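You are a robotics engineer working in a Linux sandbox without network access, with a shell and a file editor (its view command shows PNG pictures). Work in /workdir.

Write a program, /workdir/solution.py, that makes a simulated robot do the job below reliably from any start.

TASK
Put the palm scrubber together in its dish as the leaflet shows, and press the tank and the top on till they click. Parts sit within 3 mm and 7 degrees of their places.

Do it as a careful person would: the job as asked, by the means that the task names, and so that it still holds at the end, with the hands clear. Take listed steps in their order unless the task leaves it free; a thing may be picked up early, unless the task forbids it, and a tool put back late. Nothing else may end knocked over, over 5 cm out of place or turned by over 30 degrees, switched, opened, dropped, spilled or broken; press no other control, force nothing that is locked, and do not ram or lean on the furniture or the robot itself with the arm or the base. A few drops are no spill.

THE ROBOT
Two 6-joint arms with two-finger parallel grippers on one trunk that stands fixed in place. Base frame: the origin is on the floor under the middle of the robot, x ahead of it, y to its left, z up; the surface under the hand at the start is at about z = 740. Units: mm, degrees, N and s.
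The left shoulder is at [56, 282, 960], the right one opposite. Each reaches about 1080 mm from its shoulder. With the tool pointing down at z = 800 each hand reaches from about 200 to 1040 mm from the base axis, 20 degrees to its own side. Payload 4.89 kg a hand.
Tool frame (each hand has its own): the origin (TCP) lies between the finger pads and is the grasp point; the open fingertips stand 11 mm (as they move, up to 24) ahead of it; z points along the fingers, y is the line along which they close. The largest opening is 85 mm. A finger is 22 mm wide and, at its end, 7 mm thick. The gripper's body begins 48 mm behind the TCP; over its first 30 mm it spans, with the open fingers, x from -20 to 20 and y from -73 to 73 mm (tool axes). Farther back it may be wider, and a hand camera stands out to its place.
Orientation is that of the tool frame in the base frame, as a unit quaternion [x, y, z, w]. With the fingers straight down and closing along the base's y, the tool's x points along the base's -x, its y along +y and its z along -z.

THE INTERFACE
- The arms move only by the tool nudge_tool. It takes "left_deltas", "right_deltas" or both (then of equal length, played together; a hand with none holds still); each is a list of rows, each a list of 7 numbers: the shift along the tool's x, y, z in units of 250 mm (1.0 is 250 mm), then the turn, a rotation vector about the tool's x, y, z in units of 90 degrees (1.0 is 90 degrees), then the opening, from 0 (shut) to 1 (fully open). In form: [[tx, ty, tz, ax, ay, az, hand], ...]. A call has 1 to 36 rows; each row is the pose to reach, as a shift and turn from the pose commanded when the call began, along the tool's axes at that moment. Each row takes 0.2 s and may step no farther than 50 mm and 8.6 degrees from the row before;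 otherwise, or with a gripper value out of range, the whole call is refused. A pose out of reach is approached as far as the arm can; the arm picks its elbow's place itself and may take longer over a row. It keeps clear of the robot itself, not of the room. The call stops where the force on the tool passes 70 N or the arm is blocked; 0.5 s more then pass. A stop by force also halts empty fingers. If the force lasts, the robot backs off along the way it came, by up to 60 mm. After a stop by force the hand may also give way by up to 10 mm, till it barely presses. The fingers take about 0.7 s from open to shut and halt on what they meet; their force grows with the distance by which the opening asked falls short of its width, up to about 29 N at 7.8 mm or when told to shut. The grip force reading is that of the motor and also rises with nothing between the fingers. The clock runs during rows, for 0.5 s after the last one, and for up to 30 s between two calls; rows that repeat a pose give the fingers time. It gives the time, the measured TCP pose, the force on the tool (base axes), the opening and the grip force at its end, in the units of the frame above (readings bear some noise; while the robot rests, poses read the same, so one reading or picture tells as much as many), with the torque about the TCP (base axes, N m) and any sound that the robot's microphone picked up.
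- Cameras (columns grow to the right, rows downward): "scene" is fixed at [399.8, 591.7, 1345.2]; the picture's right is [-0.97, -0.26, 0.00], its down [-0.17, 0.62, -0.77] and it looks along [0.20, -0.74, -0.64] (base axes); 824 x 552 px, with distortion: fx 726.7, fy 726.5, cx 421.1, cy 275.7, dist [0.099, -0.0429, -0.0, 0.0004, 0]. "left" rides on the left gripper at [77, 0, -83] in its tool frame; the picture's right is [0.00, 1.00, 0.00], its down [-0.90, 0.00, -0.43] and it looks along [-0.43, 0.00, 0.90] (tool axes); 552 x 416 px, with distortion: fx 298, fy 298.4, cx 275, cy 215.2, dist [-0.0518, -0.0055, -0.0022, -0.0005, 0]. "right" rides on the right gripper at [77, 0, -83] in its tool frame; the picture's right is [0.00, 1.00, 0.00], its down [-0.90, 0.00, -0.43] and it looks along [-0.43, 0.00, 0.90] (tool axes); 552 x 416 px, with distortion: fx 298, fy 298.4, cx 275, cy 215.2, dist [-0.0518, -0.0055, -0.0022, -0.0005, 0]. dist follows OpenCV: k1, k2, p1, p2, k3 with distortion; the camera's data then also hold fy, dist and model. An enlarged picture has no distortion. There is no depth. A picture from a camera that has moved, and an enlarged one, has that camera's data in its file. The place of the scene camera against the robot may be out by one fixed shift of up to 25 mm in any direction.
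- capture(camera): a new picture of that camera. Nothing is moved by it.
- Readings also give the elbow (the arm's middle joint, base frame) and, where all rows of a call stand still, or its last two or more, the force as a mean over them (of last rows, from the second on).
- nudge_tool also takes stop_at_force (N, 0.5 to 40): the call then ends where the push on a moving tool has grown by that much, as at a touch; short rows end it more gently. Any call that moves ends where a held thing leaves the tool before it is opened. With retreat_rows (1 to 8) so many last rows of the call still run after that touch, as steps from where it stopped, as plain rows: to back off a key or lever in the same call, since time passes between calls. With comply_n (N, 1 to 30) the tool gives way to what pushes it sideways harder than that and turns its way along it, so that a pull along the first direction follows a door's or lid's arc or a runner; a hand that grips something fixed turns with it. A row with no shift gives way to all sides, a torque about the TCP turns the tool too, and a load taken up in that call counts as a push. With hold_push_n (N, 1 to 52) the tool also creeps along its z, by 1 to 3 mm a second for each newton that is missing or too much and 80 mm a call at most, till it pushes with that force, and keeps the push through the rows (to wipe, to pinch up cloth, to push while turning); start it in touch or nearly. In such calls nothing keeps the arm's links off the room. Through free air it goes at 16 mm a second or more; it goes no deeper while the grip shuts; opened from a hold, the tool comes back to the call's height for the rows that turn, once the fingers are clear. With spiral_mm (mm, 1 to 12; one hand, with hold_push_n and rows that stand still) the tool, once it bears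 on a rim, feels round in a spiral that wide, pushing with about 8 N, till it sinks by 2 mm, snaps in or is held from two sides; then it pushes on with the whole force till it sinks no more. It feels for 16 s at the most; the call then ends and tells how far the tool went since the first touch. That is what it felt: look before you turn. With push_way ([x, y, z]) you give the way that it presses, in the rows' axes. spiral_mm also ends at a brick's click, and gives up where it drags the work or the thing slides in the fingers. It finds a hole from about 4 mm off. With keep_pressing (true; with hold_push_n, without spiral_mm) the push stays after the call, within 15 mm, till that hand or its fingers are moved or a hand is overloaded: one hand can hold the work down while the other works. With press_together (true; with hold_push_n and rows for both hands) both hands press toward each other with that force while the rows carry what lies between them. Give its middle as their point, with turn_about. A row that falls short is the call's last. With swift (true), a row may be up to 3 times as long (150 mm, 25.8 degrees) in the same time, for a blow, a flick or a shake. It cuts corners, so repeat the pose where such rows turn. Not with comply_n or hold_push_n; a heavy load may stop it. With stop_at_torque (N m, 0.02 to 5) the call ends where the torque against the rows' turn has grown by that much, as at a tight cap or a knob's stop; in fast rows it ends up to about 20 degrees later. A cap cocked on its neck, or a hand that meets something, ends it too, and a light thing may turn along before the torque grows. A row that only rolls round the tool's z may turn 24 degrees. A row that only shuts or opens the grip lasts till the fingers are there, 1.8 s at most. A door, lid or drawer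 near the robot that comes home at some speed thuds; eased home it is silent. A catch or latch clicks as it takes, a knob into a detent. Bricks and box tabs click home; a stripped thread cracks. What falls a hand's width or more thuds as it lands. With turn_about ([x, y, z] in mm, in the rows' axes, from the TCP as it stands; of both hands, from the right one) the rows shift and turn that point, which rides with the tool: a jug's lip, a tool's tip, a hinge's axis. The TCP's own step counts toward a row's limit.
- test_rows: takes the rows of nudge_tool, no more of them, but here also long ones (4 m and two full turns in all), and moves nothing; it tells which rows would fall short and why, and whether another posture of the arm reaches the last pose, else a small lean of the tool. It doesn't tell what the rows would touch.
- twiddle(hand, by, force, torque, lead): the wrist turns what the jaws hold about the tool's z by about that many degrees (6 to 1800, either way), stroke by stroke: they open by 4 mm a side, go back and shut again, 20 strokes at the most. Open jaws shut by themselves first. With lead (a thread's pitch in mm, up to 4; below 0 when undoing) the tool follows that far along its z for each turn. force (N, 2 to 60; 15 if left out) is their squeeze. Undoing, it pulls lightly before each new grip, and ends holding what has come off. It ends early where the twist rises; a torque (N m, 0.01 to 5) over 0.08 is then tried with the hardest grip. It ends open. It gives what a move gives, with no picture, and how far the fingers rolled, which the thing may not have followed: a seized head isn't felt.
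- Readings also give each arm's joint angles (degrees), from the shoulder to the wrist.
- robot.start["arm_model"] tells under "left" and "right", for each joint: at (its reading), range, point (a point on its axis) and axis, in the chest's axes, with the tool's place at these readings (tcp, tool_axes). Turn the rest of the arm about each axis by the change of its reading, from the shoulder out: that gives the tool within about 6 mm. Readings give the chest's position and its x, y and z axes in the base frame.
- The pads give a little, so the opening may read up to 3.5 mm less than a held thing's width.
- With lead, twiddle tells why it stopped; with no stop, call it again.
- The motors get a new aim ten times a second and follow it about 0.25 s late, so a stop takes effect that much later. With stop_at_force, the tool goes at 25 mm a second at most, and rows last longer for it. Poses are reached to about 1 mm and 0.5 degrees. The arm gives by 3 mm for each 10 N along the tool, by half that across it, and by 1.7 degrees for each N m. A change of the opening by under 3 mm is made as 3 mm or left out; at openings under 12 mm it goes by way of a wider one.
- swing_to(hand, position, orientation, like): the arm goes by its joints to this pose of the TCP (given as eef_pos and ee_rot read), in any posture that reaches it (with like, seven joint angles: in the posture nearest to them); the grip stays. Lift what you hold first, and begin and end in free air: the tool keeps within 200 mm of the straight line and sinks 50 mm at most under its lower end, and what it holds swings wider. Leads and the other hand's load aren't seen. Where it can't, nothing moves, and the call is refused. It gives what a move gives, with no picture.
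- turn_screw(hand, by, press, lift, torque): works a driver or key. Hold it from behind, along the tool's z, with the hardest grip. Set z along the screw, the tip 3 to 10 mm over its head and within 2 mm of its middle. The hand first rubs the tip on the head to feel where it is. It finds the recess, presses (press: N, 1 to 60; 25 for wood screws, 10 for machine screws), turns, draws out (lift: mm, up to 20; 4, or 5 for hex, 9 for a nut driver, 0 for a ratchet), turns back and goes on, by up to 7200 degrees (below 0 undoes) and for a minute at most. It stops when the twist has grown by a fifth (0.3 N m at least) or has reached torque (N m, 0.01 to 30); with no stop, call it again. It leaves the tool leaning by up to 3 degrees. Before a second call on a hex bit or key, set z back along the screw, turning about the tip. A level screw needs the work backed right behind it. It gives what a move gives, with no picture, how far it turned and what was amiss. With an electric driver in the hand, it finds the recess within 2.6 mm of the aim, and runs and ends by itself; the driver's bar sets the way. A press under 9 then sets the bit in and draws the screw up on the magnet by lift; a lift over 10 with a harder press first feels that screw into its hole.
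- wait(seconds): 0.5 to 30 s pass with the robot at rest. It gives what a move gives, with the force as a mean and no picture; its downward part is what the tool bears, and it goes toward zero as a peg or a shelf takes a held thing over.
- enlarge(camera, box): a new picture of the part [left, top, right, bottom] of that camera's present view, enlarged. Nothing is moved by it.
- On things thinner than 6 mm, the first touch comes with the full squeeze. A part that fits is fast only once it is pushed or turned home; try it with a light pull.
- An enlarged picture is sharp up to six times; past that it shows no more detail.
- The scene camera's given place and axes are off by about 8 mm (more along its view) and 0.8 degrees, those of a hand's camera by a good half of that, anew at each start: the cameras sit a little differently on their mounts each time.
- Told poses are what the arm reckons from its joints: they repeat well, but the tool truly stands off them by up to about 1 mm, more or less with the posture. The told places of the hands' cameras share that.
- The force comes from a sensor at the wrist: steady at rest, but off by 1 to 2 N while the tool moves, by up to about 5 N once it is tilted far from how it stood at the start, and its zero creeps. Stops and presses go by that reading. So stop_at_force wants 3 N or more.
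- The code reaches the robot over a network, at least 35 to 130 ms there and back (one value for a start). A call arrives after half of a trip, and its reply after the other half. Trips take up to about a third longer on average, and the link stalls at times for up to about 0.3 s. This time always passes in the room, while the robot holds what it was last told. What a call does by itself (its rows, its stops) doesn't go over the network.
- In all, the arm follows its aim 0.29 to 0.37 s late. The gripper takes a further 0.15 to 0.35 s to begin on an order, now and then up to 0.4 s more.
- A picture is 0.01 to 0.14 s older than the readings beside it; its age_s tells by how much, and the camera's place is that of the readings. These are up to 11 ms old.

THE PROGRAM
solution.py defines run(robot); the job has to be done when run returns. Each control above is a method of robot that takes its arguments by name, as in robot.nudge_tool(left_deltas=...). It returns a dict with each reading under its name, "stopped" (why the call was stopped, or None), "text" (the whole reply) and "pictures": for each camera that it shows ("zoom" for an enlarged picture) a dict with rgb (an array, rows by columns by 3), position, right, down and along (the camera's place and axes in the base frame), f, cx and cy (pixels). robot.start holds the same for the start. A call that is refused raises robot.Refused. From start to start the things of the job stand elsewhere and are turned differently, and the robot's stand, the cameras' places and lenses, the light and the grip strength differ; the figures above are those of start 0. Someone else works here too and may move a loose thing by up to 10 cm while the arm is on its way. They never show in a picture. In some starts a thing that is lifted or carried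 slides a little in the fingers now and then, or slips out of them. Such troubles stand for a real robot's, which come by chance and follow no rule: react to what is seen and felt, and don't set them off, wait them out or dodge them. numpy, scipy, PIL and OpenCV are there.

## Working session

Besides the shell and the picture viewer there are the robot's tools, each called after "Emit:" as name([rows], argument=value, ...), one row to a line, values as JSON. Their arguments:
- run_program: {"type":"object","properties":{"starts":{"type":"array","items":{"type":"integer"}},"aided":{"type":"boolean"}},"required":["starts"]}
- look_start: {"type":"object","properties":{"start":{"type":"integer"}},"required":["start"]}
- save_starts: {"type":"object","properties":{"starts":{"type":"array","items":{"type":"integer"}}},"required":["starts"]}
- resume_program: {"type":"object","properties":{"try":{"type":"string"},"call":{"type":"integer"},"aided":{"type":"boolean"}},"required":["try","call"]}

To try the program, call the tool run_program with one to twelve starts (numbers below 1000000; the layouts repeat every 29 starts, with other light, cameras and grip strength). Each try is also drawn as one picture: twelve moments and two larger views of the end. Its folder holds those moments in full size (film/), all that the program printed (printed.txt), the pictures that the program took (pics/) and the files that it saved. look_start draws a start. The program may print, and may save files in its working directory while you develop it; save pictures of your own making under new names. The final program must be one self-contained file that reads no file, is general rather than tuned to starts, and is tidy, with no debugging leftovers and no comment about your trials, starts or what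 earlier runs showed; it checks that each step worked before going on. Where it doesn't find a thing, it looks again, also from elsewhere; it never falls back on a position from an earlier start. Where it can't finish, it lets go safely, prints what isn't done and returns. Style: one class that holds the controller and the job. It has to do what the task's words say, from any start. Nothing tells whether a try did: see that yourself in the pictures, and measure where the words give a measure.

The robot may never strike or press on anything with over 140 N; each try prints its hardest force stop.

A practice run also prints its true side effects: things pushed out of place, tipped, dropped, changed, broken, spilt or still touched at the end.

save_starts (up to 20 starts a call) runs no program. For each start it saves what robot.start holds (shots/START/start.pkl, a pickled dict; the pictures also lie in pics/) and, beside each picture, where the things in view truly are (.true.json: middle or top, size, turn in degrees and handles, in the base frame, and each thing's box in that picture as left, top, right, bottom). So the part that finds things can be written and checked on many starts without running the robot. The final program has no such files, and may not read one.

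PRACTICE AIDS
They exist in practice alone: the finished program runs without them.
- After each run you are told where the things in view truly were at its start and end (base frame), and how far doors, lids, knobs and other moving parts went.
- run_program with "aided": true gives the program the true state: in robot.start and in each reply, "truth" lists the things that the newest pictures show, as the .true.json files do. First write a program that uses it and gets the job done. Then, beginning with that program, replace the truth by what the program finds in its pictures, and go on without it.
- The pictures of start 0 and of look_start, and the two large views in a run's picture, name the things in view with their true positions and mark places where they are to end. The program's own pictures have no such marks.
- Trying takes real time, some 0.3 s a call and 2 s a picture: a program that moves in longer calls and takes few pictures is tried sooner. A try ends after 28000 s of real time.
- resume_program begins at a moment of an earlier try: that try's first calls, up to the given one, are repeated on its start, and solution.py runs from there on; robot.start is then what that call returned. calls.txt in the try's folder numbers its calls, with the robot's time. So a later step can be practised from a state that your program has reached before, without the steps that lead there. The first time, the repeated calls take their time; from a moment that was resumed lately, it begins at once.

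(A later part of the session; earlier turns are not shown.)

```bash
cd /workdir && f(){ sed -E 's/ +/ /g; s/ c[0-9]+ / /; s/ at \[[0-9.]+,.*//' | cut -c1-170; }; echo 259; grep -E "calibration|still" runs/058_start259/out.txt | f | head -12; echo 255; grep -E "calibration|top" runs/058_start255/out.txt | grep -vE "find|grasp|carry" | f | awk '!/lower/ || ++n%4==1' | head -24; echo 256;  grep -E "calibration|seal|socket" runs/058_start256/out.txt | grep -vE "find|grasp" | f | head -24
```

```text
259
 51 s28 calibration right dish [-2.26 -4.4 -1.61] [-0.41 0.26 -0.25] [1.65 1.9 4.86 1.14 2.26 1.34 6.08 3.14]
 51 s28 calibration right dish [-2.13 -4.14 -1.84] [-0.39 0.24 -0.21] [1.08 1.67 5.11 1.31 2.16 1.62 2.01]
 51 s28 calibration right dish [-1.55 -4.51 -1.3 ] [-0.42 0.11 -0.17] [0.81 0.96 0.98 0.85 0.88 1.12]
 96 s64 still there head 0.91 [ 0.53 -1.4 1.17]
 98 s65 still there head 0.88 [ 0.3 -1.69 1.34]
 147 s88 calibration left dish [-0.98 0.22 0.19] [-0.03 0.39 0.04] [1.16 2.43 1.8 2.03 2.09 1.52 2.27 1.95]
 156 s92 still there valve 0.97 [-0.93 0.35 1.1 ]
 158 s93 still there valve 0.99 [-0.85 0.41 1.11]
 192 s114 still there seal 0.96 [-0.63 -0.19 1.37]
 194 s115 still there seal 0.90 [-0.73 -0.18 1.51]
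 229 s134 still there tank 0.14 [-1.02 3.21 0.07]
 274 s156 still there tank 0.91 [-0.88 -0.82 1.66]
255
 48 s22 calibration right dish [-4.58 -1.41 -3.38] [ 0.04 -0.15 -0.47] [1.3 1.02 3.5 0.38 0.66 1.84]
 96 s52 calibration left dish [2.93 5.99 7.07] [-0.03 0.3 0.16] [2.82 3.22 2.07 1.23 1.22 1.38 0.73 0.58]
 465 s216 inspect top 0.98 ERR [1.1 0.8 0. ] tilt 0.0/0
 465 s216 state top 316.70 -82.04 0.00 {'tank'}
 473 s217 still there top 0.94 [-0.35 0.13 1.33]
 476 s218 still there top 0.96 [-0.64 -0.13 1.76]
 478 s218 grip top 46.10 [ 0.57 -0.35 -0.22] [0.2 0.7 0.8]
 485 s224 load top choice 1 (0.19 [ 2.12 -3.2 0.01] 0.19) (0.96 [13.33 0.7 10.21] 3.12) (0.97 [13.3 0.71 10.34] 3.51) ERR [-0.2 0.8 2.3] tilt 3.1/4
 485 s224 SETBACK top it has slid in the fingers
 496 s227 load top choice 0 (0.96 [-0.02 0.02 0. ] 0.16) (0.97 [-0.07 0.03 0.19] 0.16) (0.97 [-0.08 0.03 0.21] 0.17) ERR [0.2 1.4 2.1] tilt 0.1/0
 499 s227 set down top [-0.12 0.08 2.07] [-0.1 0.1 1. ]
 507 s230 inspect top 0.96 ERR [0.4 0.6 0. ] tilt 0.0/0
 507 s230 state top 115.50 -82.12 0.04 {'tank'}
 515 s231 still there top 0.96 [-0.32 0.4 1.36]
 517 s232 still there top 0.97 [-0.33 0.09 1.95]
 520 s232 grip top 45.40 [-0.27 0.28 -0.12] [-0.6 0.2 1.1]
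 525 s238 load top choice 1 (0.55 [-0.85 0.42 -0.01] 0.55) (0.88 [ 0.31 0.37 -2.4 ] 0.02) (0.87 [ 0.35 0.37 -2.46] 0.05) ERR [0.3 1.1 2. ] tilt 0.1/0
 531 s238 lower top offset [0. 0. 0.] at [0.22 0.11 2.82] short 2.82
 544 s238 lower top offset [-1.4 0. 0. ] at [-1.18 -0.19 9.92] short 9.92
 557 s238 lower top offset [0. 2.5 0. ] at [ 0.52 2.61 11.42] short 11.42
 570 s238 lower top offset [ 2.17 -1.25 0. ] at [ 1.62 -0.39 10.52] short 10.52
 572 s238 SETBACK top it does not go in
 581 s241 load top choice 1 (0.58 [-1.78 0.3 -0. ] 0.77) (0.94 [ 0.23 0.29 -3.94] 0.40) (0.94 [ 0.29 0.29 -4.03] 0.45) ERR [0.2 1. 1.5] tilt 0.4/0
 585 s241 set down top [-0.14 -0.27 1.83] [0.3 0.6 0.7]
256
 55 s33 calibration right dish [ -3.29 -1.45 -12.29] [-0.05 0.06 -0.78] [0.82 1.51 1. 0.78 1.34 1.28 1.08 0.98]
 100 s59 calibration left dish [ 0.74 -1.78 -9.34] [-0.2 0.21 0.14] [1.89 2.52 1.33 1.21 1.66 1.79]
 126 s67 socket dish 0.91 [-0.36 2.12 0.37] 0.04 ERR [0.2 0.5 0.4] tilt 0.0/0
 164 s87 socket head 0.96 [ 0.95 -0.73 0.25] 0.02 ERR [-0.1 -1.2 0.4] tilt 0.0/0
 184 s104 inspect seal 1.00 ERR [ 0.5 -1.5 0. ] tilt 0.0/0
 184 s104 state seal 200.38 -34.17 0.00 set()
 191 s105 still there seal 0.98 [-0.82 -0.35 0.8 ]
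 193 s106 still there seal 0.91 [-0.77 -0.42 1.09]
 194 s106 grip seal 7.20 [-0.27 0.2 0.14] [ 0.3 1.2 -0.4]
 194 s106 carry seal 7 11 [31.49 48.62 65.76]
 200 s108 socket head 0.84 [ 0.36 -0.3 -0.02] 0.00 ERR [-0.7 -1.9 0.9] tilt 0.0/0
 200 s112 load seal choice 0 (0.91 [ 0.08 -0.68 -0.05] 0.53) (0.95 [ 0.53 -1.02 -1.01] 0.43) (0.95 [ 0.58 -1.04 -1.08] 0.43) ERR [-0.3 -1. 0.2] tilt 0.7/0
 204 s112 lower seal offset [0. 0. 0.] at [ 0.12 -0.1 13.4 ] short 1.69
 212 s121 inspect seal 0.93 ERR [-0.9 -1. 0.9] tilt 21.2/21
 212 s121 state seal 1.58 8.09 21.23 set()
 220 s121 press seal [ 0.54 0.71 11.63] [0. 1.9 1.5]
 225 s130 inspect seal 0.94 ERR [-0.4 -1.3 -1.2] tilt 20.1/20
 225 s130 state seal 1.95 7.27 20.12 set()
 233 s130 press seal [ 0.46 0.59 12. ] [ 0.5 -0.1 0.9]
 238 s139 inspect seal 0.95 ERR [ 0.2 -0.8 -0.4] tilt 17.0/17
 238 s139 state seal 1.37 6.61 17.00 set()
 238 s139 SETBACK seal the fingers cannot get at it
 246 s148 inspect seal 0.95 ERR [ 0. -0.8 0.3] tilt 17.0/17
 246 s148 state seal 1.40 6.86 17.01 set()
```

```bash
cd /workdir; ls; wc -l src/*; cat build.sh; cat src/a_head.py
```

```text
__pycache__
build.sh
dev
ev
lg
mont.py
pics
runs
shots
solution.py
src
start0
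tab.py
   68 src/a_head.py
  402 src/b_geom.py
  173 src/c_survey.py
  231 src/d_plan.py
  670 src/e_job.py
 1544 total
#!/bin/bash
cd /workdir
if [ "$1" = final ]; then cat src/*.py | grep -v '^ *trace(' > solution.py; else cat src/*.py dev/z_dev.py > solution.py; fi
if [ "$1" = drop ]; then sed -i 's/^_DROP = \[\]/_DROP = list(SEAT)/; s/^_MOST = 8/_MOST = 14/' solution.py; fi
python3 -m py_compile solution.py && wc -l solution.py
"""Assembles the palm scrubber in its dish: head, valve, seal, tank, spring, top.

The parts are round, so a pose is the middle of a part's foot and its axis; only the spring shows a spin as well.
Poses come from fitting a part's outline to the edges in the hand cameras' pictures.
Units: mm, degrees and N; the base frame, unless a name says otherwise.
"""
import re
from collections import namedtuple
from contextlib import suppress
from functools import lru_cache
from itertools import product

import cv2
import numpy as np
from scipy.linalg import block_diag
from scipy.ndimage import distance_transform_edt
from scipy.optimize import least_squares
from scipy.spatial.transform import Rotation

Pose = namedtuple("Pose", "foot axis spin", defaults=[0.0])
Tool = namedtuple("Tool", "place axes")
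Grasp = namedtuple("Grasp", "tool held opening")
View = namedtuple("View", "rgb gradient eye axes f centre told tool opening")
Table = namedtuple("Table", "board axes near right left leaflet facing")
UP = np.array([0.0, 0.0, 1.0])
MAT_Z = 741.0
BOARD_Z = 753.0
BOARD_HALF = np.array([95.0, 195.0])
LEAFLET_LEAN = 30.0
LEAFLET_HEIGHT = 270.0
CLUTTER_HEIGHT = 54.0
SIDE = {"left": 1, "right": -1}
DOWN = np.diag([-1.0, 1.0, -1.0])
WIDE_OPEN = 85.0

# Sections as (radius, height), anticlockwise.
SECTION = {
    "dish": [(0, 0), (43.5, 0), (45, 4.5), (39.4, 22.5), (30, 22.5), (26.8, 19.5), (26.8, 7), (0, 7)],
    "head": [(0, 0), (25.5, 0), (24, 20), (26.2, 20), (27, 20.8), (27, 26.2), (26.2, 27), (17, 27), (17, 39.2),
             (16.2, 40), (7.4, 40), (6.6, 39.2), (6.6, 27), (0, 27)],
    "valve": [(0, 0), (5, 0), (5.85, 0.9), (5.85, 20.1), (5, 21), (0, 21)],
    "seal": [(18.4, 0), (23.7, 0), (24.5, 0.8), (24.5, 5.2), (23.7, 6), (18.4, 6), (17.6, 5.2), (17.6, 0.8)],
    "tank": [(0, 37), (17.6, 37), (17.6, 1.5), (19.1, 0), (24.2, 0), (25, 0.8), (25, 37.5), (25, 40.7), (24.2, 41.5),
             (17, 41.5), (17, 51.2), (16.2, 52), (11.6, 52), (10.8, 51.2), (10.8, 42), (0, 42)],
    "spring": [(8.6, 0), (9.2, 0), (9.65, 0.5), (9.65, 19.2), (9.2, 19.7), (8.6, 19.7), (8.1, 19.2), (8.1, 0.5)],
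    "top": [(0, 21), (17.6, 21), (17.6, 0), (22.2, 0), (23, 0.8), (23, 20.5), (21.5, 23.8), (17.5, 26.8),
            (10, 29.1), (0, 30)],
}
# Corners of the section that show as lines even where they are not on the silhouette.
CREASES = {"dish": (3, 4, 5), "head": (11,), "valve": (), "seal": (), "tank": (6, 13), "spring": (), "top": (5,)}
BRISTLES = 20.0
WIRE_RADIUS, WIRE_PITCH = 0.77, 4.25
SMALL = ("valve", "spring")
REVERSIBLE = ("valve", "seal", "spring")
# The share of its outline that has to show before a part counts as seen.
SURE = {"dish": 0.65, "head": 0.65, "valve": 0.65, "seal": 0.65, "tank": 0.6, "spring": 0.55, "top": 0.65}
# The leaflet's order, with the height of each part's foot over the dish's foot, and the part that takes it.
SEAT = {"dish": 0.0, "head": 6.0, "valve": 33.0, "seal": 33.3, "tank": 40.0, "spring": 82.0, "top": 82.0}
SOCKET = {"head": "dish", "valve": "head", "seal": "head", "tank": "head", "spring": "tank", "top": "tank"}
CLICKING = ("tank", "top")
# How far each part slides into or over its socket.
TRAVEL = {"head": 16.0, "valve": 13.0, "seal": 12.7, "tank": 6.0, "spring": 10.0, "top": 10.0}
# How low over a seated part's foot the fingers that hold it can come.
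LEDGE = {"head": 16.5, "valve": 14.5, "seal": 12.7, "tank": -7.0, "spring": 11.5, "top": -0.5}
# The width between the pads, the fingertips' height over the foot for mounting, and the middle of the widest zone.
GRIP_WIDTH = {"head": 53.5, "valve": 12.0, "seal": 7.5, "tank": 49.5, "spring": 20.0, "top": 45.5}
GRIP_HEIGHT = {"head": 19.0, "valve": 11.0, "seal": 1.0, "tank": 20.0, "spring": 8.0, "top": 5.0}
WAIST = {"head": 22.0, "valve": 10.5, "seal": 3.0, "tank": 24.0, "spring": 10.0, "top": 10.0}
```

```bash
cd /workdir; sed -n 1,420p src/e_job.py
```

```text
# ---------------------------------------------------------------- the job

class Setback(Exception):
    """A step did not work out."""


class ScrubberJob:
    """Drives the arms, one at a time, and puts the scrubber together."""

    def __init__(self, robot):
        self.robot = robot
        self.troubles = Setback, robot.Refused, ValueError, cv2.error
        self.readings = robot.start
        # For each hand: its commanded pose and opening, its camera in the tool frame, and that camera's mounting error.
        self.aim, self.opening, self.cameras, self.mounts = {}, {}, {}, {}
        for hand in SIDE:
            self.hand = hand
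            tool = self.tool()
            eye, axes = picture_view(robot.start["pictures"][hand]).told
            self.aim[hand], self.opening[hand] = tool, WIDE_OPEN
            self.cameras[hand] = (eye - tool.place) @ tool.axes, axes @ tool.axes
        # What is known of the work: where the parts are, which are mounted, and which have clicked.
        self.table, self.poses, self.stack, self.clicked = None, {}, ["dish"], set()
        self.dish_measured, self.dish_drawn = False, np.zeros(3)
        # The part being mounted, how often it was pressed and taken anew, and the tool poses that missed it.
        self.working_on, self.presses, self.regrips, self.misses = None, 0, 0, []
        # The part in the fingers; in the tool frame, its pose and the way that was up when it was taken.
        self.load, self.held, self.plumb = None, None, None

    # ------------------------------------------------------------ moving

    def tool(self):
        return Tool(np.array(self.readings[self.hand + "_eef_pos"], float),
                    Rotation.from_quat(self.readings[self.hand + "_ee_rot"]).as_matrix())

    def width(self):
        return self.readings[self.hand + "_grip_width"]

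    def move(self, tool, step=35.0, rest=0, **options):
        """Takes the working hand straight to a pose. Tells whether it got there without a stop."""
        return self.play(path(self.hand, self.aim[self.hand], tool, step) + [tool] * rest, **options)

    def play(self, tools, **options):
        """Takes the working hand through poses, one to a row, and minds the load and the clicks on the way."""
        for first in range(0, len(tools), 16):
            start, leg = self.aim[self.hand], tools[first:first + 16]
            rows = [[*((t.place - start.place) @ start.axes / 250), *(turn_between(start, t) / 90),
                     self.opening[self.hand] / WIDE_OPEN] for t in leg]
            reply = self.readings = self.robot.nudge_tool(**{self.hand + "_deltas": np.array(rows).tolist()}, **options)
            self.follow(leg[-1], reply["stopped"] or "commanded" in reply["text"] or "hold_push_n" in options)
            if re.search(r"heard:.*(snap|click)", reply["text"]):
                self.clicked.add(self.working_on)
            if self.load and self.width() < min(GRIP_WIDTH[self.load], grip_width(self.load, self.held)) - 4:
                self.load = None
                raise Setback("it slipped out of the fingers")
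            if reply["stopped"]:
                return False
        return True

    def follow(self, wanted, reset):
        """Keeps track of the commanded pose, which rows start from and the measured pose only hints at."""
        measured = self.tool()
        gap, twist = measured.place - wanted.place, turn_between(wanted, measured)
        share = 1.0 if reset or np.linalg.norm(gap) > 2.5 else 0.4
        self.aim[self.hand] = Tool(wanted.place + share * gap,
                                   wanted.axes @ Rotation.from_rotvec(np.radians(share * twist)).as_matrix())

    def feel(self, tool, force=4.0, step=5.0):
        """Goes slowly toward a pose and stops at a touch. Gives how far it fell short."""
        self.move(tool, step, stop_at_force=force)
        return np.linalg.norm(self.tool().place - tool.place)

    def set_fingers(self, opening):
        self.opening[self.hand] = opening
        self.move(self.aim[self.hand])

    def others(self, *names):
        return [(name, pose) for name, pose in self.poses.items() if name not in names and name != self.load]

    def bottom(self, tool):
        """The height of the lowest point of the hand and its load."""
        balls = hand_balls(round(min(self.width(), self.opening[self.hand])))
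        low = np.min(tool.place[2] + balls[:, :3] @ tool.axes[2] - balls[:, 3])
        return min(low, lowest(self.load, from_tool(tool, self.held))) if self.load else low

    def carry(self, tool):
        """Takes the load to a pose. As far as the way is free it stays low over the board, where a fall does least."""
        start, things = self.aim[self.hand], self.others()
        if self.bottom(start) < BOARD_Z + 12 and len(self.poses) == len(SEAT):
            way = [shifted(t, UP * (BOARD_Z + 12 - self.bottom(t))) for t in [start, *path(self.hand, start, tool, 20)]]
            centres = np.array([middle(self.load, from_tool(t, self.held)) for t in way])
            size = np.hypot(RADIUS[self.load], HEIGHT[self.load] / 2)
            room = np.minimum(off_things(self.table, things, centres) - size,
                              [clearance(self.hand, t, self.width(), self.table, things)[1] for t in way])
            free = np.cumprod(room[1:] > np.minimum(room[:-1] + 2, 12))
            trace("carry", self.load, free.sum(), len(free), room[:3])
            if self.play(path(self.hand, start, way[0], 8) + way[1:1 + free.sum()]) and free.all():
                self.move(tool, 8)
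                return
        self.travel(tool)

    def travel(self, tool, opening=None):
        """Goes up, over everything on the table and clear of the leaflet, and gently down to a pose."""
        start, things = self.aim[self.hand], self.others()
        level = max([MAT_Z + CLUTTER_HEIGHT] + [highest(*thing) for thing in things]) + 12
        ends = [shifted(t, UP * max(level - self.bottom(t), 0)) for t in (start, tool)]
        sag = max(level - 4 - self.bottom(t) for t in path(self.hand, *ends, 30))
        ends = [shifted(t, UP * max(sag, 0)) for t in ends]

        def room(route):
            tools = [t for leg in zip(route, route[1:]) for t in path(self.hand, *leg, 30)]
            return min(10, *(clearance(self.hand, t, self.width(), self.table, [])[1] for t in tools))

        detours = [[ends[0], *(shifted(t, self.table.facing * back) for t in ends), ends[1]] for back in (60, 140)]
        route = max([ends, *detours], key=room)
        if route[0].place[2] > start.place[2] + 1:
            self.move(route[0], 15)
        if opening is not None:
            self.opening[self.hand] = opening
        for waypoint in route[1:]:
            if not self.move(waypoint, 25 if self.load else 40):
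                raise Setback("the arm was stopped on its way")
        if route[-1].place[2] > tool.place[2] + 1 and self.feel(tool) > 3:
            raise Setback("something is in the hand's way")

    def park(self):
        """Takes the empty hand up and out to its own side."""
        here = self.aim[self.hand]
        if here.place[2] < 950:
            self.move(shifted(here, [-20, 0, 970 - here.place[2]]), 25)
        self.opening[self.hand] = WIDE_OPEN
        self.move(Tool(np.array([420.0, 500.0 * SIDE[self.hand], 970.0]), DOWN), 45)

    def switch_to(self, hand):
        if hand != self.hand:
            self.park()
            self.hand = hand

    def use(self, hand):
        """Makes a hand the working one, with the other out of the way and its camera calibrated."""
        self.switch_to(hand)
        if hand not in self.mounts:
            self.calibrate()

    def reaches(self, hand, name, spare=25):
        return in_reach(hand, Tool(np.array([*self.poses[name].foot[:2], 900]), DOWN), spare)

    def hand_for(self, name):
        """The hand that reaches a part and, if it can be, the dish too."""
        return max(SIDE, key=lambda hand: (
            self.reaches(hand, name), self.reaches(hand, "dish"),
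            self.reaches(hand, name, 70) + self.reaches(hand, "dish", 70), hand == self.hand))

    # ------------------------------------------------------------ looking

    def picture(self, box):
        picture = self.robot.enlarge(camera=self.hand, box=[float(v) for v in box])["pictures"]["zoom"]
        return picture_view(picture, self.mounts.get(self.hand, np.zeros(6)), self.tool(), self.width())

    def look(self, point, half):
        """A close view, from where the hand is, of what lies within `half` mm of a point."""
        tool, lens = self.tool(), self.robot.start["pictures"][self.hand]
        eye, axes = self.cameras[self.hand]
        eye, axes = mounted((tool.place + tool.axes @ eye, axes @ tool.axes.T), self.mounts.get(self.hand, np.zeros(6)))
        *flat, depth = axes @ (point - eye)
        flat = np.array(flat) / depth
        size = np.array(lens["rgb"].shape[1::-1], float)
        reach = size / size[1] * np.clip(lens["f"] * half / depth, size[1] / 12, size[1] / 2 - 1)
        centre = (lens["cx"], lens["cy"]) + lens["f"] * flat * (1 + lens.get("dist", [0])[0] * flat @ flat)
        centre = np.clip(centre, reach + 0.1, size - reach - 0.1)
        return self.picture([*(centre - reach), *(centre + reach)])

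    def vantage(self, point, axes, ray, distance):
        """The tool pose from which the camera sees a point along a ray (x and y over z, tool axes), or None."""
        tool = Tool(point - axes @ (unit([*ray, 1]) * distance + self.cameras[self.hand][0]), axes)
        if in_reach(self.hand, tool) and min(clearance(self.hand, tool, WIDE_OPEN, self.table, self.others())) > 15:
            return tool
        return None

    def stereo(self, *spots):
        """For each spot (a point and a half width), two close views from its two sides."""
        pairs = [((-0.25, -0.33), (-0.25, 0.33)), ((-0.5, -0.33), (-0.5, 0.33)),
                 ((-0.5, 0.0), (-0.5, -0.6 * SIDE[self.hand]))]
        for distance, rays in product((245, 290), pairs):
            tools = [self.vantage(spots[0][0], DOWN, ray, distance) for ray in rays]
            if all(tools):
                views = []
                for tool in sorted(tools, key=lambda t: np.linalg.norm(t.place - self.aim[self.hand].place)):
                    self.travel(tool, WIDE_OPEN)
                    views.append([self.look(*spot) for spot in spots])
                return list(zip(*views))
        raise Setback("there is no place to look from")

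    def calibrate(self):
        """Finds how the working hand's camera sits on its mount, by looking at one part from all round."""
        ways = [(UP, 0, (-0.3, -0.35), 250), (UP, 0, (-0.3, 0.35), 250), ((1, 0, 0), 20, (-0.2, 0), 260),
                (UP, 65, (-0.3, 0), 235), ((0, 1, 0), 22, (-0.3, 0), 260), (UP, -65, (-0.3, 0), 235),
                ((1, 0, 0), -20, (-0.2, 0), 260), (UP, 0, (-0.1, 0), 330)]
        for name in sorted(self.poses, key=RADIUS.get, reverse=True):
            centre = middle(name, self.poses[name])
            tools = [self.vantage(centre, turn(axis, by) @ DOWN, ray, far)
                     or self.vantage(centre, turn(axis, by) @ DOWN, ray, far + 60) for axis, by, ray, far in ways]
            if name in (*self.stack[1:], *SMALL) or self.poses[name].axis[2] < 0.8 or tools.count(None) > 2:
                continue
            guesses, sightings = [about_middle(name, centre, axis) for axis in directions(12, 36)], []
            for tool in filter(None, tools):
                self.travel(tool, WIDE_OPEN)
                view = self.look(centre, RADIUS[name] + 25)
                pose, share = search(name, guesses, [view], 28, self.hiding("dish"))
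                if share > SURE[name] + 0.1:
                    sightings.append((view, pose))
            while len(sightings) >= 5:
                mount, misfits = calibration(name, *zip(*sightings))
                trace("calibration", self.hand, name, mount[:3], np.degrees(mount[3:]), misfits)
                if misfits.max() < 4:
                    self.mounts[self.hand] = mount
                    return
                del sightings[np.argmax(misfits)]
        raise Setback("the hand's camera could not be calibrated")

    def view_from_above(self, point):
        tool = Tool(np.array([point[0] - 38, point[1], 1118.0]), DOWN)
        while not in_reach(self.hand, tool):
            tool = shifted(tool, 10 * unit([450, 430 * SIDE[self.hand], 1118] - tool.place))
        if self.table:
            self.travel(tool, None if self.load else WIDE_OPEN)
        else:
            self.move(tool, 45)
        height, width = self.robot.start["pictures"][self.hand]["rgb"].shape[:2]
        return mosaic([self.picture(np.array([u, v, u + 0.335, v + 0.335]) * [width, height, width, height])
                       for v, u in product((0.315, 0.0), (0.3325, 0.015, 0.65))])

    def find_work(self):
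        """Looks down from one place after another till the board shows, and takes the hand on its side."""
        for hand in SIDE:
            self.hand = hand
            self.park()
        for point in ((650, 0), (650, -200), (650, 200), (800, 0), (500, 0)):
            self.table = find_table(self.view_from_above(point))
            if self.table:
                self.switch_to("left" if self.table.board[1] > 0 else "right")
                return
        raise Setback("the board is not to be seen")

    def surveys(self, sought=None):
        """Looks over the table from one place after another and notes where the parts seem to lie. Yields their names.

        The part that is sought comes last, so that none of the others is taken for it.
        """
        for x, y in ((0, 0), (-40, 90), (-40, -90), (70, 0)):
            view = self.view_from_above(((self.table.near + self.table.leaflet[0]) / 2 + x, self.table.board[1] + y))
            if x == y == 0:
                self.table = find_table(view) or self.table
            likely, found = likeness(view, self.table), {}
            for name in sorted(likely, key=lambda n: n == sought != "dish"):
                if name in self.stack[1:] or name == self.load:
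                    continue
                riders = self.stack[1:] if name == "dish" else ()
                places = candidates(view, self.table, likely[name], name, found)
                pose = find_part(view, name, places, self.poses.get(name), riders)
                if not pose and name == sought != "dish":
                    places = candidates(view, self.table, likely[name], name, {}, self.poses["dish"])
                    pose = find_part(view, name, places, under=self.hiding(name))
                if pose:
                    self.note(name, pose)
                    found.update({n: self.poses[n] for n in (name, *riders)})
            yield set(found)

    def survey(self, wanted):
        """Looks over the table till the wanted parts have shown. Tells whether they all have."""
        missing = set(wanted)
        for found in self.surveys():
            missing -= found
            if not missing:
                break
        return not missing

    def note(self, name, pose):
        """Notes a part's pose. If its ends look alike and it has toppled, its top points away from the board."""
        if name == "dish":
            if not self.dish_measured or np.linalg.norm((pose.foot - self.poses["dish"].foot)[:2]) > 6:
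                self.place_stack(pose)
                self.dish_measured = False
            return
        if name in REVERSIBLE:
            centre, before = middle(name, pose), self.poses.get(name)
            if abs(pose.axis[2]) > 0.3:
                top = UP
            elif before and abs(before.axis @ pose.axis) > 0.8 and np.linalg.norm(middle(name, before) - centre) < 40:
                top = before.axis
            else:
                top = self.table.axes @ ((centre - self.table.board) @ self.table.axes / [*BOARD_HALF, np.inf]) ** 5
            pose = about_middle(name, centre, pose.axis if pose.axis @ top >= 0 else -pose.axis)
        self.poses[name] = pose

    def place_stack(self, dish):
        self.poses["dish"] = dish
        self.poses.update({name: self.seat(name) for name in self.stack})

    def seat(self, name, base="dish"):
        foot, axis, _ = self.poses[base]
        return Pose(foot + axis * (SEAT[name] - SEAT[base]), axis)

    def measure_dish(self, views, name):
        """Fits the dish, which bears the stack and perhaps the named part, to some views. Tells whether it is there."""
        dish = self.poses["dish"]
        above = [(other, self.poses[other]) for other in {*self.stack, name} - {"dish"}]
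        guesses = [dish] + [about_middle("dish", middle("dish", dish), axis) for axis in directions(9, 18)]
        pose, _ = search("dish", guesses, views, 14, above)
        if angle(pose.axis, UP) < 3:
            level = Pose(np.array([*pose.foot[:2], ground_level(pose.foot[2])]), UP)
            pose, _ = fit("dish", pose, views, above, (level, np.eye(3), [3, 3, 0.3], [0.005] * 3))
        trace("inspect dish", certainty("dish", pose, views, above), error("dish", pose))
        if certainty("dish", pose, views, above) < SURE["dish"] * (0.8 if above else 1):
            return False
        self.place_stack(pose)
        self.dish_measured = True
        return True

    def inspect(self, name):
        """Measures a part closely where it is thought to be, and the dish if it is on it. Tells whether it is there."""
        self.use(self.hand_for(name))
        centre, dish = middle(name, self.poses[name]), self.poses["dish"].foot
        close, wide = (centre, RADIUS[name] * 1.3 + 22), ((centre + dish) / 2, 68)
        on_dish = np.linalg.norm((centre - dish)[:2]) < 25
        if on_dish:
            pairs = self.stereo(wide, close) if name in SMALL else self.stereo(wide)
            if not self.measure_dish(pairs[0], name):
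                return False
            if name == "dish":
                return True
        else:
            pairs = self.stereo(close)
        views = pairs[-1]
        if name == "valve":
            views = [redness(view) for view in views]
        pose = self.poses[name]
        for step, reach in ((18, 14), (8, 22)):
            guesses = [pose] + [about_middle(name, centre, axis) for axis in stances(name, step)]
            pose, share = search(name, guesses, views, reach, self.hiding(name))
            if not 0.2 < share < SURE[name] + 0.08:
                break
        if name in SMALL and (on_dish or abs(pose.axis[2]) < 0.4):
            # In their holes or on their sides these show little of their tilt, so the natural one is tried too.
            lying = about_middle(name, middle(name, pose), unit(pose.axis * [1, 1, 0]))
            natural = self.seat(name) if on_dish else lying
            natural, met = search(name, [natural], views, 14, self.hiding(name),
                                  (natural, np.eye(3), [9] * 3, [0.02, 0.02, 9]))
            trace("natural", met, error(name, natural), "free", share, error(name, pose))
            if met > share - (0.1 if on_dish else 0.02):
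                pose = natural
        share = certainty(name, pose, views, self.hiding(name))
        if not on_dish:
            pose = settled(name, pose, (views[0].eye + views[1].eye) / 2)
        trace("inspect", name, share, error(name, pose))
        if share >= SURE[name]:
            self.note(name, pose)
        return share >= SURE[name]

    def hiding(self, name):
        """The mounted parts that may stand between the camera and a part."""
        return [(other, self.poses[other]) for other in self.stack if other != name]

    def locate(self, name):
        """Measures a part where it was last; failing that, wherever it shows from above, or on the dish."""
        if name in self.poses and self.inspect(name):
            return
        if any(name in found and self.inspect(name) for found in self.surveys(name)):
            return
        self.poses[name] = self.seat(name)
        if not self.inspect(name):
            raise Setback("it is not to be seen")

    def sight_load(self):
        """Measures how the load sits in the fingers. Tells whether it can be mounted so."""
        name, tool = self.load, self.tool()
        expected = from_tool(tool, self.held)
        centre = middle(name, expected)
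        views = [self.look(centre, RADIUS[name] * 1.3 + 10)]
        # The closing fingers may shove a part along the table, the seal most of all, but they do not lift it.
        level = frame(tool.axes @ self.plumb, tool.axes[:, 0])
        turns = [about_middle(name, centre, turn(tool.axes[:, 1], a) @ expected.axis) for a in range(-30, 31, 6)]
        firm = search(name, [expected], views, 3, prior=(expected, level, [1, 1, 0.05], [1, 0.4, 1]))
        slid = search(name, [expected], views, 10, prior=(expected, tool.axes, [1, 1, 1], [1, 1, 1]))
        turned = search(name, [slid[0]] + turns, views, 10, prior=(expected, tool.axes, [2, 1, 2], [1, 4, 1]))
        pose, share = [firm, slid, turned][np.argmax([firm[1], slid[1] - 0.08, turned[1] - 0.14])]
        trace("load", name, "choice", [f[0] is pose for f in (firm, slid, turned)].index(True), *[(f[1], (middle(name, f[0]) - centre) @ tool.axes, angle(f[0].axis, expected.axis)) for f in (firm, slid, turned)], error(name, pose))
        if share < SURE[name] * 0.75:
            return False
        self.held = to_tool(tool, pose)
        shift = middle(name, pose) - centre
        if name == "seal":
            shift = shift @ level[:, 2]
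        return angle(pose.axis, expected.axis) < 5 and np.linalg.norm(shift) < (2.5 if name in REVERSIBLE else 10)

    def sight_socket(self, name):
        """Measures the part that is to take the load. Tells whether it is where it was."""
        socket = SOCKET[name]
        expected = self.poses[socket]
        view = self.look(expected.foot + expected.axis * HEIGHT[socket] * 0.7, RADIUS[socket] + 16)
        hiding = self.hiding(socket) + [(name, from_tool(self.tool(), self.held))]
        pose, _ = search(socket, [expected], [view], 8, hiding, (expected, np.eye(3), [3, 3, 0.15], [0.1, 0.1, 1]))
        trace("socket", socket, certainty(socket, pose, [view], hiding), pose.foot - expected.foot, angle(pose.axis, UP), error(socket, pose))
        if certainty(socket, pose, [view], hiding) < SURE[socket] * 0.9:
            return False
        self.poses[socket] = pose
        self.place_stack(self.seat("dish", socket))
        return True

    # ------------------------------------------------------------ handling

    def pick(self, name, grasp):
        way, pose = grasp.tool.axes[:, 2], self.poses[name]
        ahead = (middle(name, pose) - grasp.tool.place) @ way - tip_ahead(grasp.opening)
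        back = depth_below_middle(name, pose.axis @ frame(way)) - ahead + 8
        self.travel(shifted(grasp.tool, -way * back), grasp.opening)
        for goal in (grasp.tool, None):
            view = self.look(middle(name, pose), RADIUS[name] * 1.3 + 10)
```

```bash
cd /workdir; sed -n 420,900p src/e_job.py
```

```text
            view = self.look(middle(name, pose), RADIUS[name] * 1.3 + 10)
            seen, share = fit(name, pose, [view], self.hiding(name), (pose, np.eye(3), [0.5] * 3, [1] * 3))
            trace("still there", name, share, seen.foot - pose.foot)
            if share < SURE[name] * 0.7 or np.linalg.norm(middle(name, seen) - middle(name, pose)) > 3:
                raise Setback("it has moved")
            if goal and self.feel(goal) > 2:
                self.misses.append(grasp.tool)
                raise Setback("something is in the fingers' way")
        self.set_fingers(0)
        trace("grip", name, self.width(), (self.tool().place - grasp.tool.place) @ grasp.tool.axes, self.force())
        if abs(self.width() - grip_width(name, grasp.held)) > 3.5:
            self.misses.append(grasp.tool)
            self.set_fingers(grasp.opening)
            raise Setback("the fingers did not close on it")
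        foot, axis = np.where([False, True, False], grasp.held[:2], to_tool(self.tool(), pose)[:2])
        self.held = Pose(foot, unit(axis))
        self.load, self.plumb = name, UP @ grasp.tool.axes

    def release(self, spare=12.0):
        """Opens the fingers a little and draws them back along themselves."""
        name, self.load = self.load, None
        self.poses[name] = from_tool(self.tool(), self.held)
        self.set_fingers(self.width() + spare)
        self.back_off()

    def back_off(self):
        here = self.aim[self.hand]
        self.move(shifted(here, unit(UP - here.axes[:, 2]) * 40), 12)

    def set_down(self, near):
        """Puts the load on a free spot of the board."""
        name = self.load
        tool = stopover(self.hand, name, self.held, near, self.table, self.others())
        if not tool:
            raise Setback("there is no room to set it down")
        goal = from_tool(tool, self.held)
        self.carry(shifted(tool, UP * 18))
        self.sight_load()
        tool = self.tool_for(goal)
        self.feel(shifted(tool, UP * 5))
        self.feel(shifted(tool, UP * -3), 3.5, 1.5)
        trace("set down", name, self.tool().place - tool.place, self.force())
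        self.release()

    def tool_for(self, goal):
        """The tool pose, turned as little as can be, at which the load has the pose `goal`."""
        axes = self.aim[self.hand].axes
        axes = swing(axes @ self.held.axis, goal.axis) @ axes
        return Tool(goal.foot - axes @ self.held.foot, axes)

    def options(self, name):
        """Yields the ways to take a part, the best first, each with where to set it down if it cannot be mounted so."""
        pose, things = self.poses[name], self.others(name)
        for purpose in ("mount",) if name == "seal" else ("mount", "stand", "lay", "free"):
            near = self.poses["dish"].foot * [0.9, 0, 1] if purpose == "mount" else pose.foot
            for grasp in grasps(self.hand, name, pose, purpose, self.table, things):
                trace("grasp", name, purpose, self.hand, grasp.held, grasp.opening, "roll", roll(self.hand, grasp.tool), grasp.tool.axes[:, 2], clearance(self.hand, grasp.tool, grasp.opening, self.table, things))
                if purpose == "mount" and self.reaches(self.hand, "dish"):
                    yield grasp, None
                elif stopover(self.hand, name, grasp.held, near, self.table, things):
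                    yield grasp, near

    def fetch(self, name):
        """Takes a part up. Tells whether it can go straight to its seat; if not, it has been set down more handily."""
        for grasp, near in self.options(name):
            if not any(alike(grasp.tool, tool) for tool in self.misses):
                self.pick(name, grasp)
                if near is not None:
                    self.set_down(near)
                return near is None
        self.misses = []
        raise Setback("the fingers cannot get at it")

    def insert(self, name):
        """Carries the load to its seat, lowers it home and lets go."""
        things = self.others(*self.stack)
        _, tool = best_tool(self.hand, self.held, self.seat(name), GRIP_WIDTH[name] + 12, self.table, things)
        if not tool:
            raise Setback("the hand cannot get at its seat")
        over = max(highest(other, self.poses[other]) for other in self.stack) - self.seat(name).foot[2]
        aside = -unit(tool.axes[:, 0] * [1, 1, 0]) * (RADIUS[name] + 20)
        self.carry(shifted(tool, UP * max(over + 16, 50) + aside))
        if not self.sight_socket(name):
            self.dish_measured = False
            self.survey(["dish"])
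            raise Setback("the dish has moved")
        if not self.sight_load() and self.regrips < 2:
            self.regrips += 1
            raise Setback("it has slid in the fingers")
        seat = self.seat(name)
        home = self.tool_for(seat)
        self.move(shifted(home, seat.axis * (over + 6)), 15)
        if not self.lower(name, home, seat.axis):
            self.move(shifted(home, seat.axis * (over + 6)), 10)
            raise Setback("it does not go in")
        if name in CLICKING and name not in self.clicked:
            self.move(self.aim[self.hand], rest=8, hold_push_n=30)
        self.release(3.6 if name == "seal" else 10)

    def lower(self, name, home, axis):
        """Feels the load into its socket, trying all round the expected place. Tells whether it went in.

        The fingers cannot follow the valve, the seal and the spring all the way; these slide the rest by themselves.
        """
        tips = np.array([[x, 0, tip_ahead(self.width())] for x in (-11, 11)])
        end = max(LEDGE[name] - np.min((tips - self.held.foot * [1, 0, 1]) @ self.held.axis), 0)
        aim, force = end if name in SMALL else end - 2, 4 if name == "seal" else 6
        around = [far * heading(a + skew) for far, skew in ((1.4, 0), (2.5, 30)) for a in range(0, 360, 60)]
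        for offset in [np.zeros(3), *around]:
            above = shifted(home, offset + axis * (TRAVEL[name] + 2.5))
            self.move(above, 6)
            self.feel(shifted(home, offset + axis * aim), force, 2.5)
            trace("lower", name, "offset", offset, "at", self.tool().place - home.place, "short", (self.tool().place - home.place) @ axis - end)
            if (self.tool().place - home.place) @ axis < end + 2.5:
                return True
            self.move(above, 6)
        return False

    def press(self, name):
        """Pushes a part that has entered its socket down with the fingertips."""
        opening = {"head": 16, "valve": 0, "seal": 37, "tank": 20, "spring": 6, "top": 0}[name]
        seat = self.seat(name)
        under = Pose(np.array([0, 0, tip_ahead(opening) + HEIGHT[name]]), -UP)
        _, home = best_tool(self.hand, under, seat, opening, self.table, self.others(name, *self.stack))
        if not home:
            raise Setback("the hand cannot get at its seat")
        lean = np.cross(seat.axis, self.poses[name].axis)
        if np.linalg.norm(lean) > 0.04:
            home = Tool(home.place, frame(-seat.axis, lean * np.sign(lean @ home.axes[:, 0])))
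        self.travel(shifted(home, seat.axis * 28), opening)
        self.feel(shifted(home, seat.axis * -2), 8, 2.5)
        trace("press", name, self.tool().place - home.place, self.force())
        if name in CLICKING:
            self.move(self.aim[self.hand], rest=8, hold_push_n=32)
        self.back_off()

    def steady_dish(self):
        """Draws the dish onto the board if it leans or hangs over the edge so far that it could tip."""
        for _ in range(2):
            self.locate("dish")
            start = np.array([*middle("dish", self.poses["dish"])[:2], BOARD_Z])
            level = angle(self.poses["dish"].axis, UP) < 3
            if level and not -RADIUS["dish"] < board_margin(self.table, start) < 20:
                return
            moves = np.array([heading(a) * far for far in range(0, 41, 4) for a in range(0, 360, 15)])
            things = self.others("dish")
            room = np.min([off_things(self.table, things, start + moves * t + UP * 5) for t in (0.5, 1)], 0)
            gain = np.minimum(board_margin(self.table, start + moves), 30) - np.linalg.norm(moves, axis=1) / 10
            barred = (room < RADIUS["dish"] + 6) | (np.linalg.norm(self.dish_drawn + moves, axis=1) > 41)
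            shift = moves[np.argmax(gain - 100 * barred)]
            trace("dish", board_margin(self.table, start), shift)
            if not shift.any():
                return
            axes = min((frame(-UP, v) for v in (shift, -shift)), key=lambda a: abs(roll(self.hand, Tool(start, a))))
            inside = Tool(start + UP * (15 + tip_ahead(0)), axes)
            self.travel(inside, 0)
            self.dish_drawn += shift
            self.feel(shifted(inside, shift + unit(shift) * 14.7), 12, 4)
            self.move(shifted(self.aim[self.hand], unit(shift) * -8), 5)
            self.back_off()
            self.place_stack(Pose(start + shift, UP))

    # ------------------------------------------------------------ the order of work

    def prepare(self):
        """Finds the dish and the parts, and sees to it that the dish stands firmly."""
        if not self.survey(["dish"]):
            raise Setback("it is not to be seen")
        self.use(self.hand_for("dish"))
        self.survey(SEAT)
        self.steady_dish()

    def misplacement(self, name):
        """How far a part is from its seat: sideways, upward, and in tilt."""
        seat, pose = self.seat(name), self.poses[name]
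        gap = middle(name, pose) - middle(name, seat)
        return np.linalg.norm(np.cross(gap, seat.axis)), gap @ seat.axis, angle(pose.axis, seat.axis)

    def advance(self, name):
        """Looks at a part and does the next thing that it needs. Tells whether it was already in place."""
        if name == "dish":
            self.prepare()
            return True
        self.locate(name)
        if not self.dish_measured:
            self.locate("dish")
            return False
        aside, above, tilt = self.misplacement(name)
        trace("state", name, aside, above, tilt, self.clicked)
        pressed_home = name not in CLICKING or name in self.clicked or self.presses == 2
        if aside < 3 and -3.5 < above < 2.3 and tilt < 6 and pressed_home:
            self.stack.append(name)
            self.place_stack(self.poses["dish"])
            return True
        if aside < 4 and -3.5 < above < TRAVEL[name] + 2 and tilt < 25 and self.presses < 2:
            self.presses += 1
            self.press(name)
        elif self.fetch(name):
            self.presses = 0
            self.insert(name)
        return False

    def mount(self, name):
        """Works at a part till it is seen in its place, beginning afresh after each setback."""
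        self.working_on, self.presses, self.regrips, self.misses = name, 0, 0, []
        setbacks = []
        for _ in range(20):
            try:
                if setbacks:
                    self.back_off()
                if self.load:
                    self.set_down(self.tool().place)
                if self.advance(name):
                    return
                setbacks = []
            except self.troubles as trouble:
                print(f"Setback with the {name}: {trouble}.")
                setbacks.append(str(trouble))
                trace("SETBACK", name, trouble)
                if setbacks.count(setbacks[-1]) == 4:
                    break
        raise Setback(f"{name}: {setbacks[-1] if setbacks else 'it does not sit right'}")

    def clear_hands(self):
        """Sets down what is still held, on a free spot or else where it is, and takes the hand away."""
        with suppress(*self.troubles):
            if self.load:
                self.set_down(self.tool().place)
        with suppress(*self.troubles):
            if self.load:
                self.feel(shifted(self.tool(), UP * (MAT_Z - self.bottom(self.tool()))))
                self.release()
        with suppress(*self.troubles):
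            self.park()

    def run(self):
        try:
            self.find_work()
            for name in SEAT:
                self.mount(name)
            print("The scrubber is put together.")
        except self.troubles as trouble:
            print(f"Not done ({trouble}). Still to be mounted:", ", ".join(n for n in SEAT if n not in self.stack))
        for name in CLICKING:
            if name in self.stack and name not in self.clicked:
                print(f"The {name} was pressed home, but no click was heard.")
        self.clear_hands()


def run(robot):
    ScrubberJob(robot).run()
```

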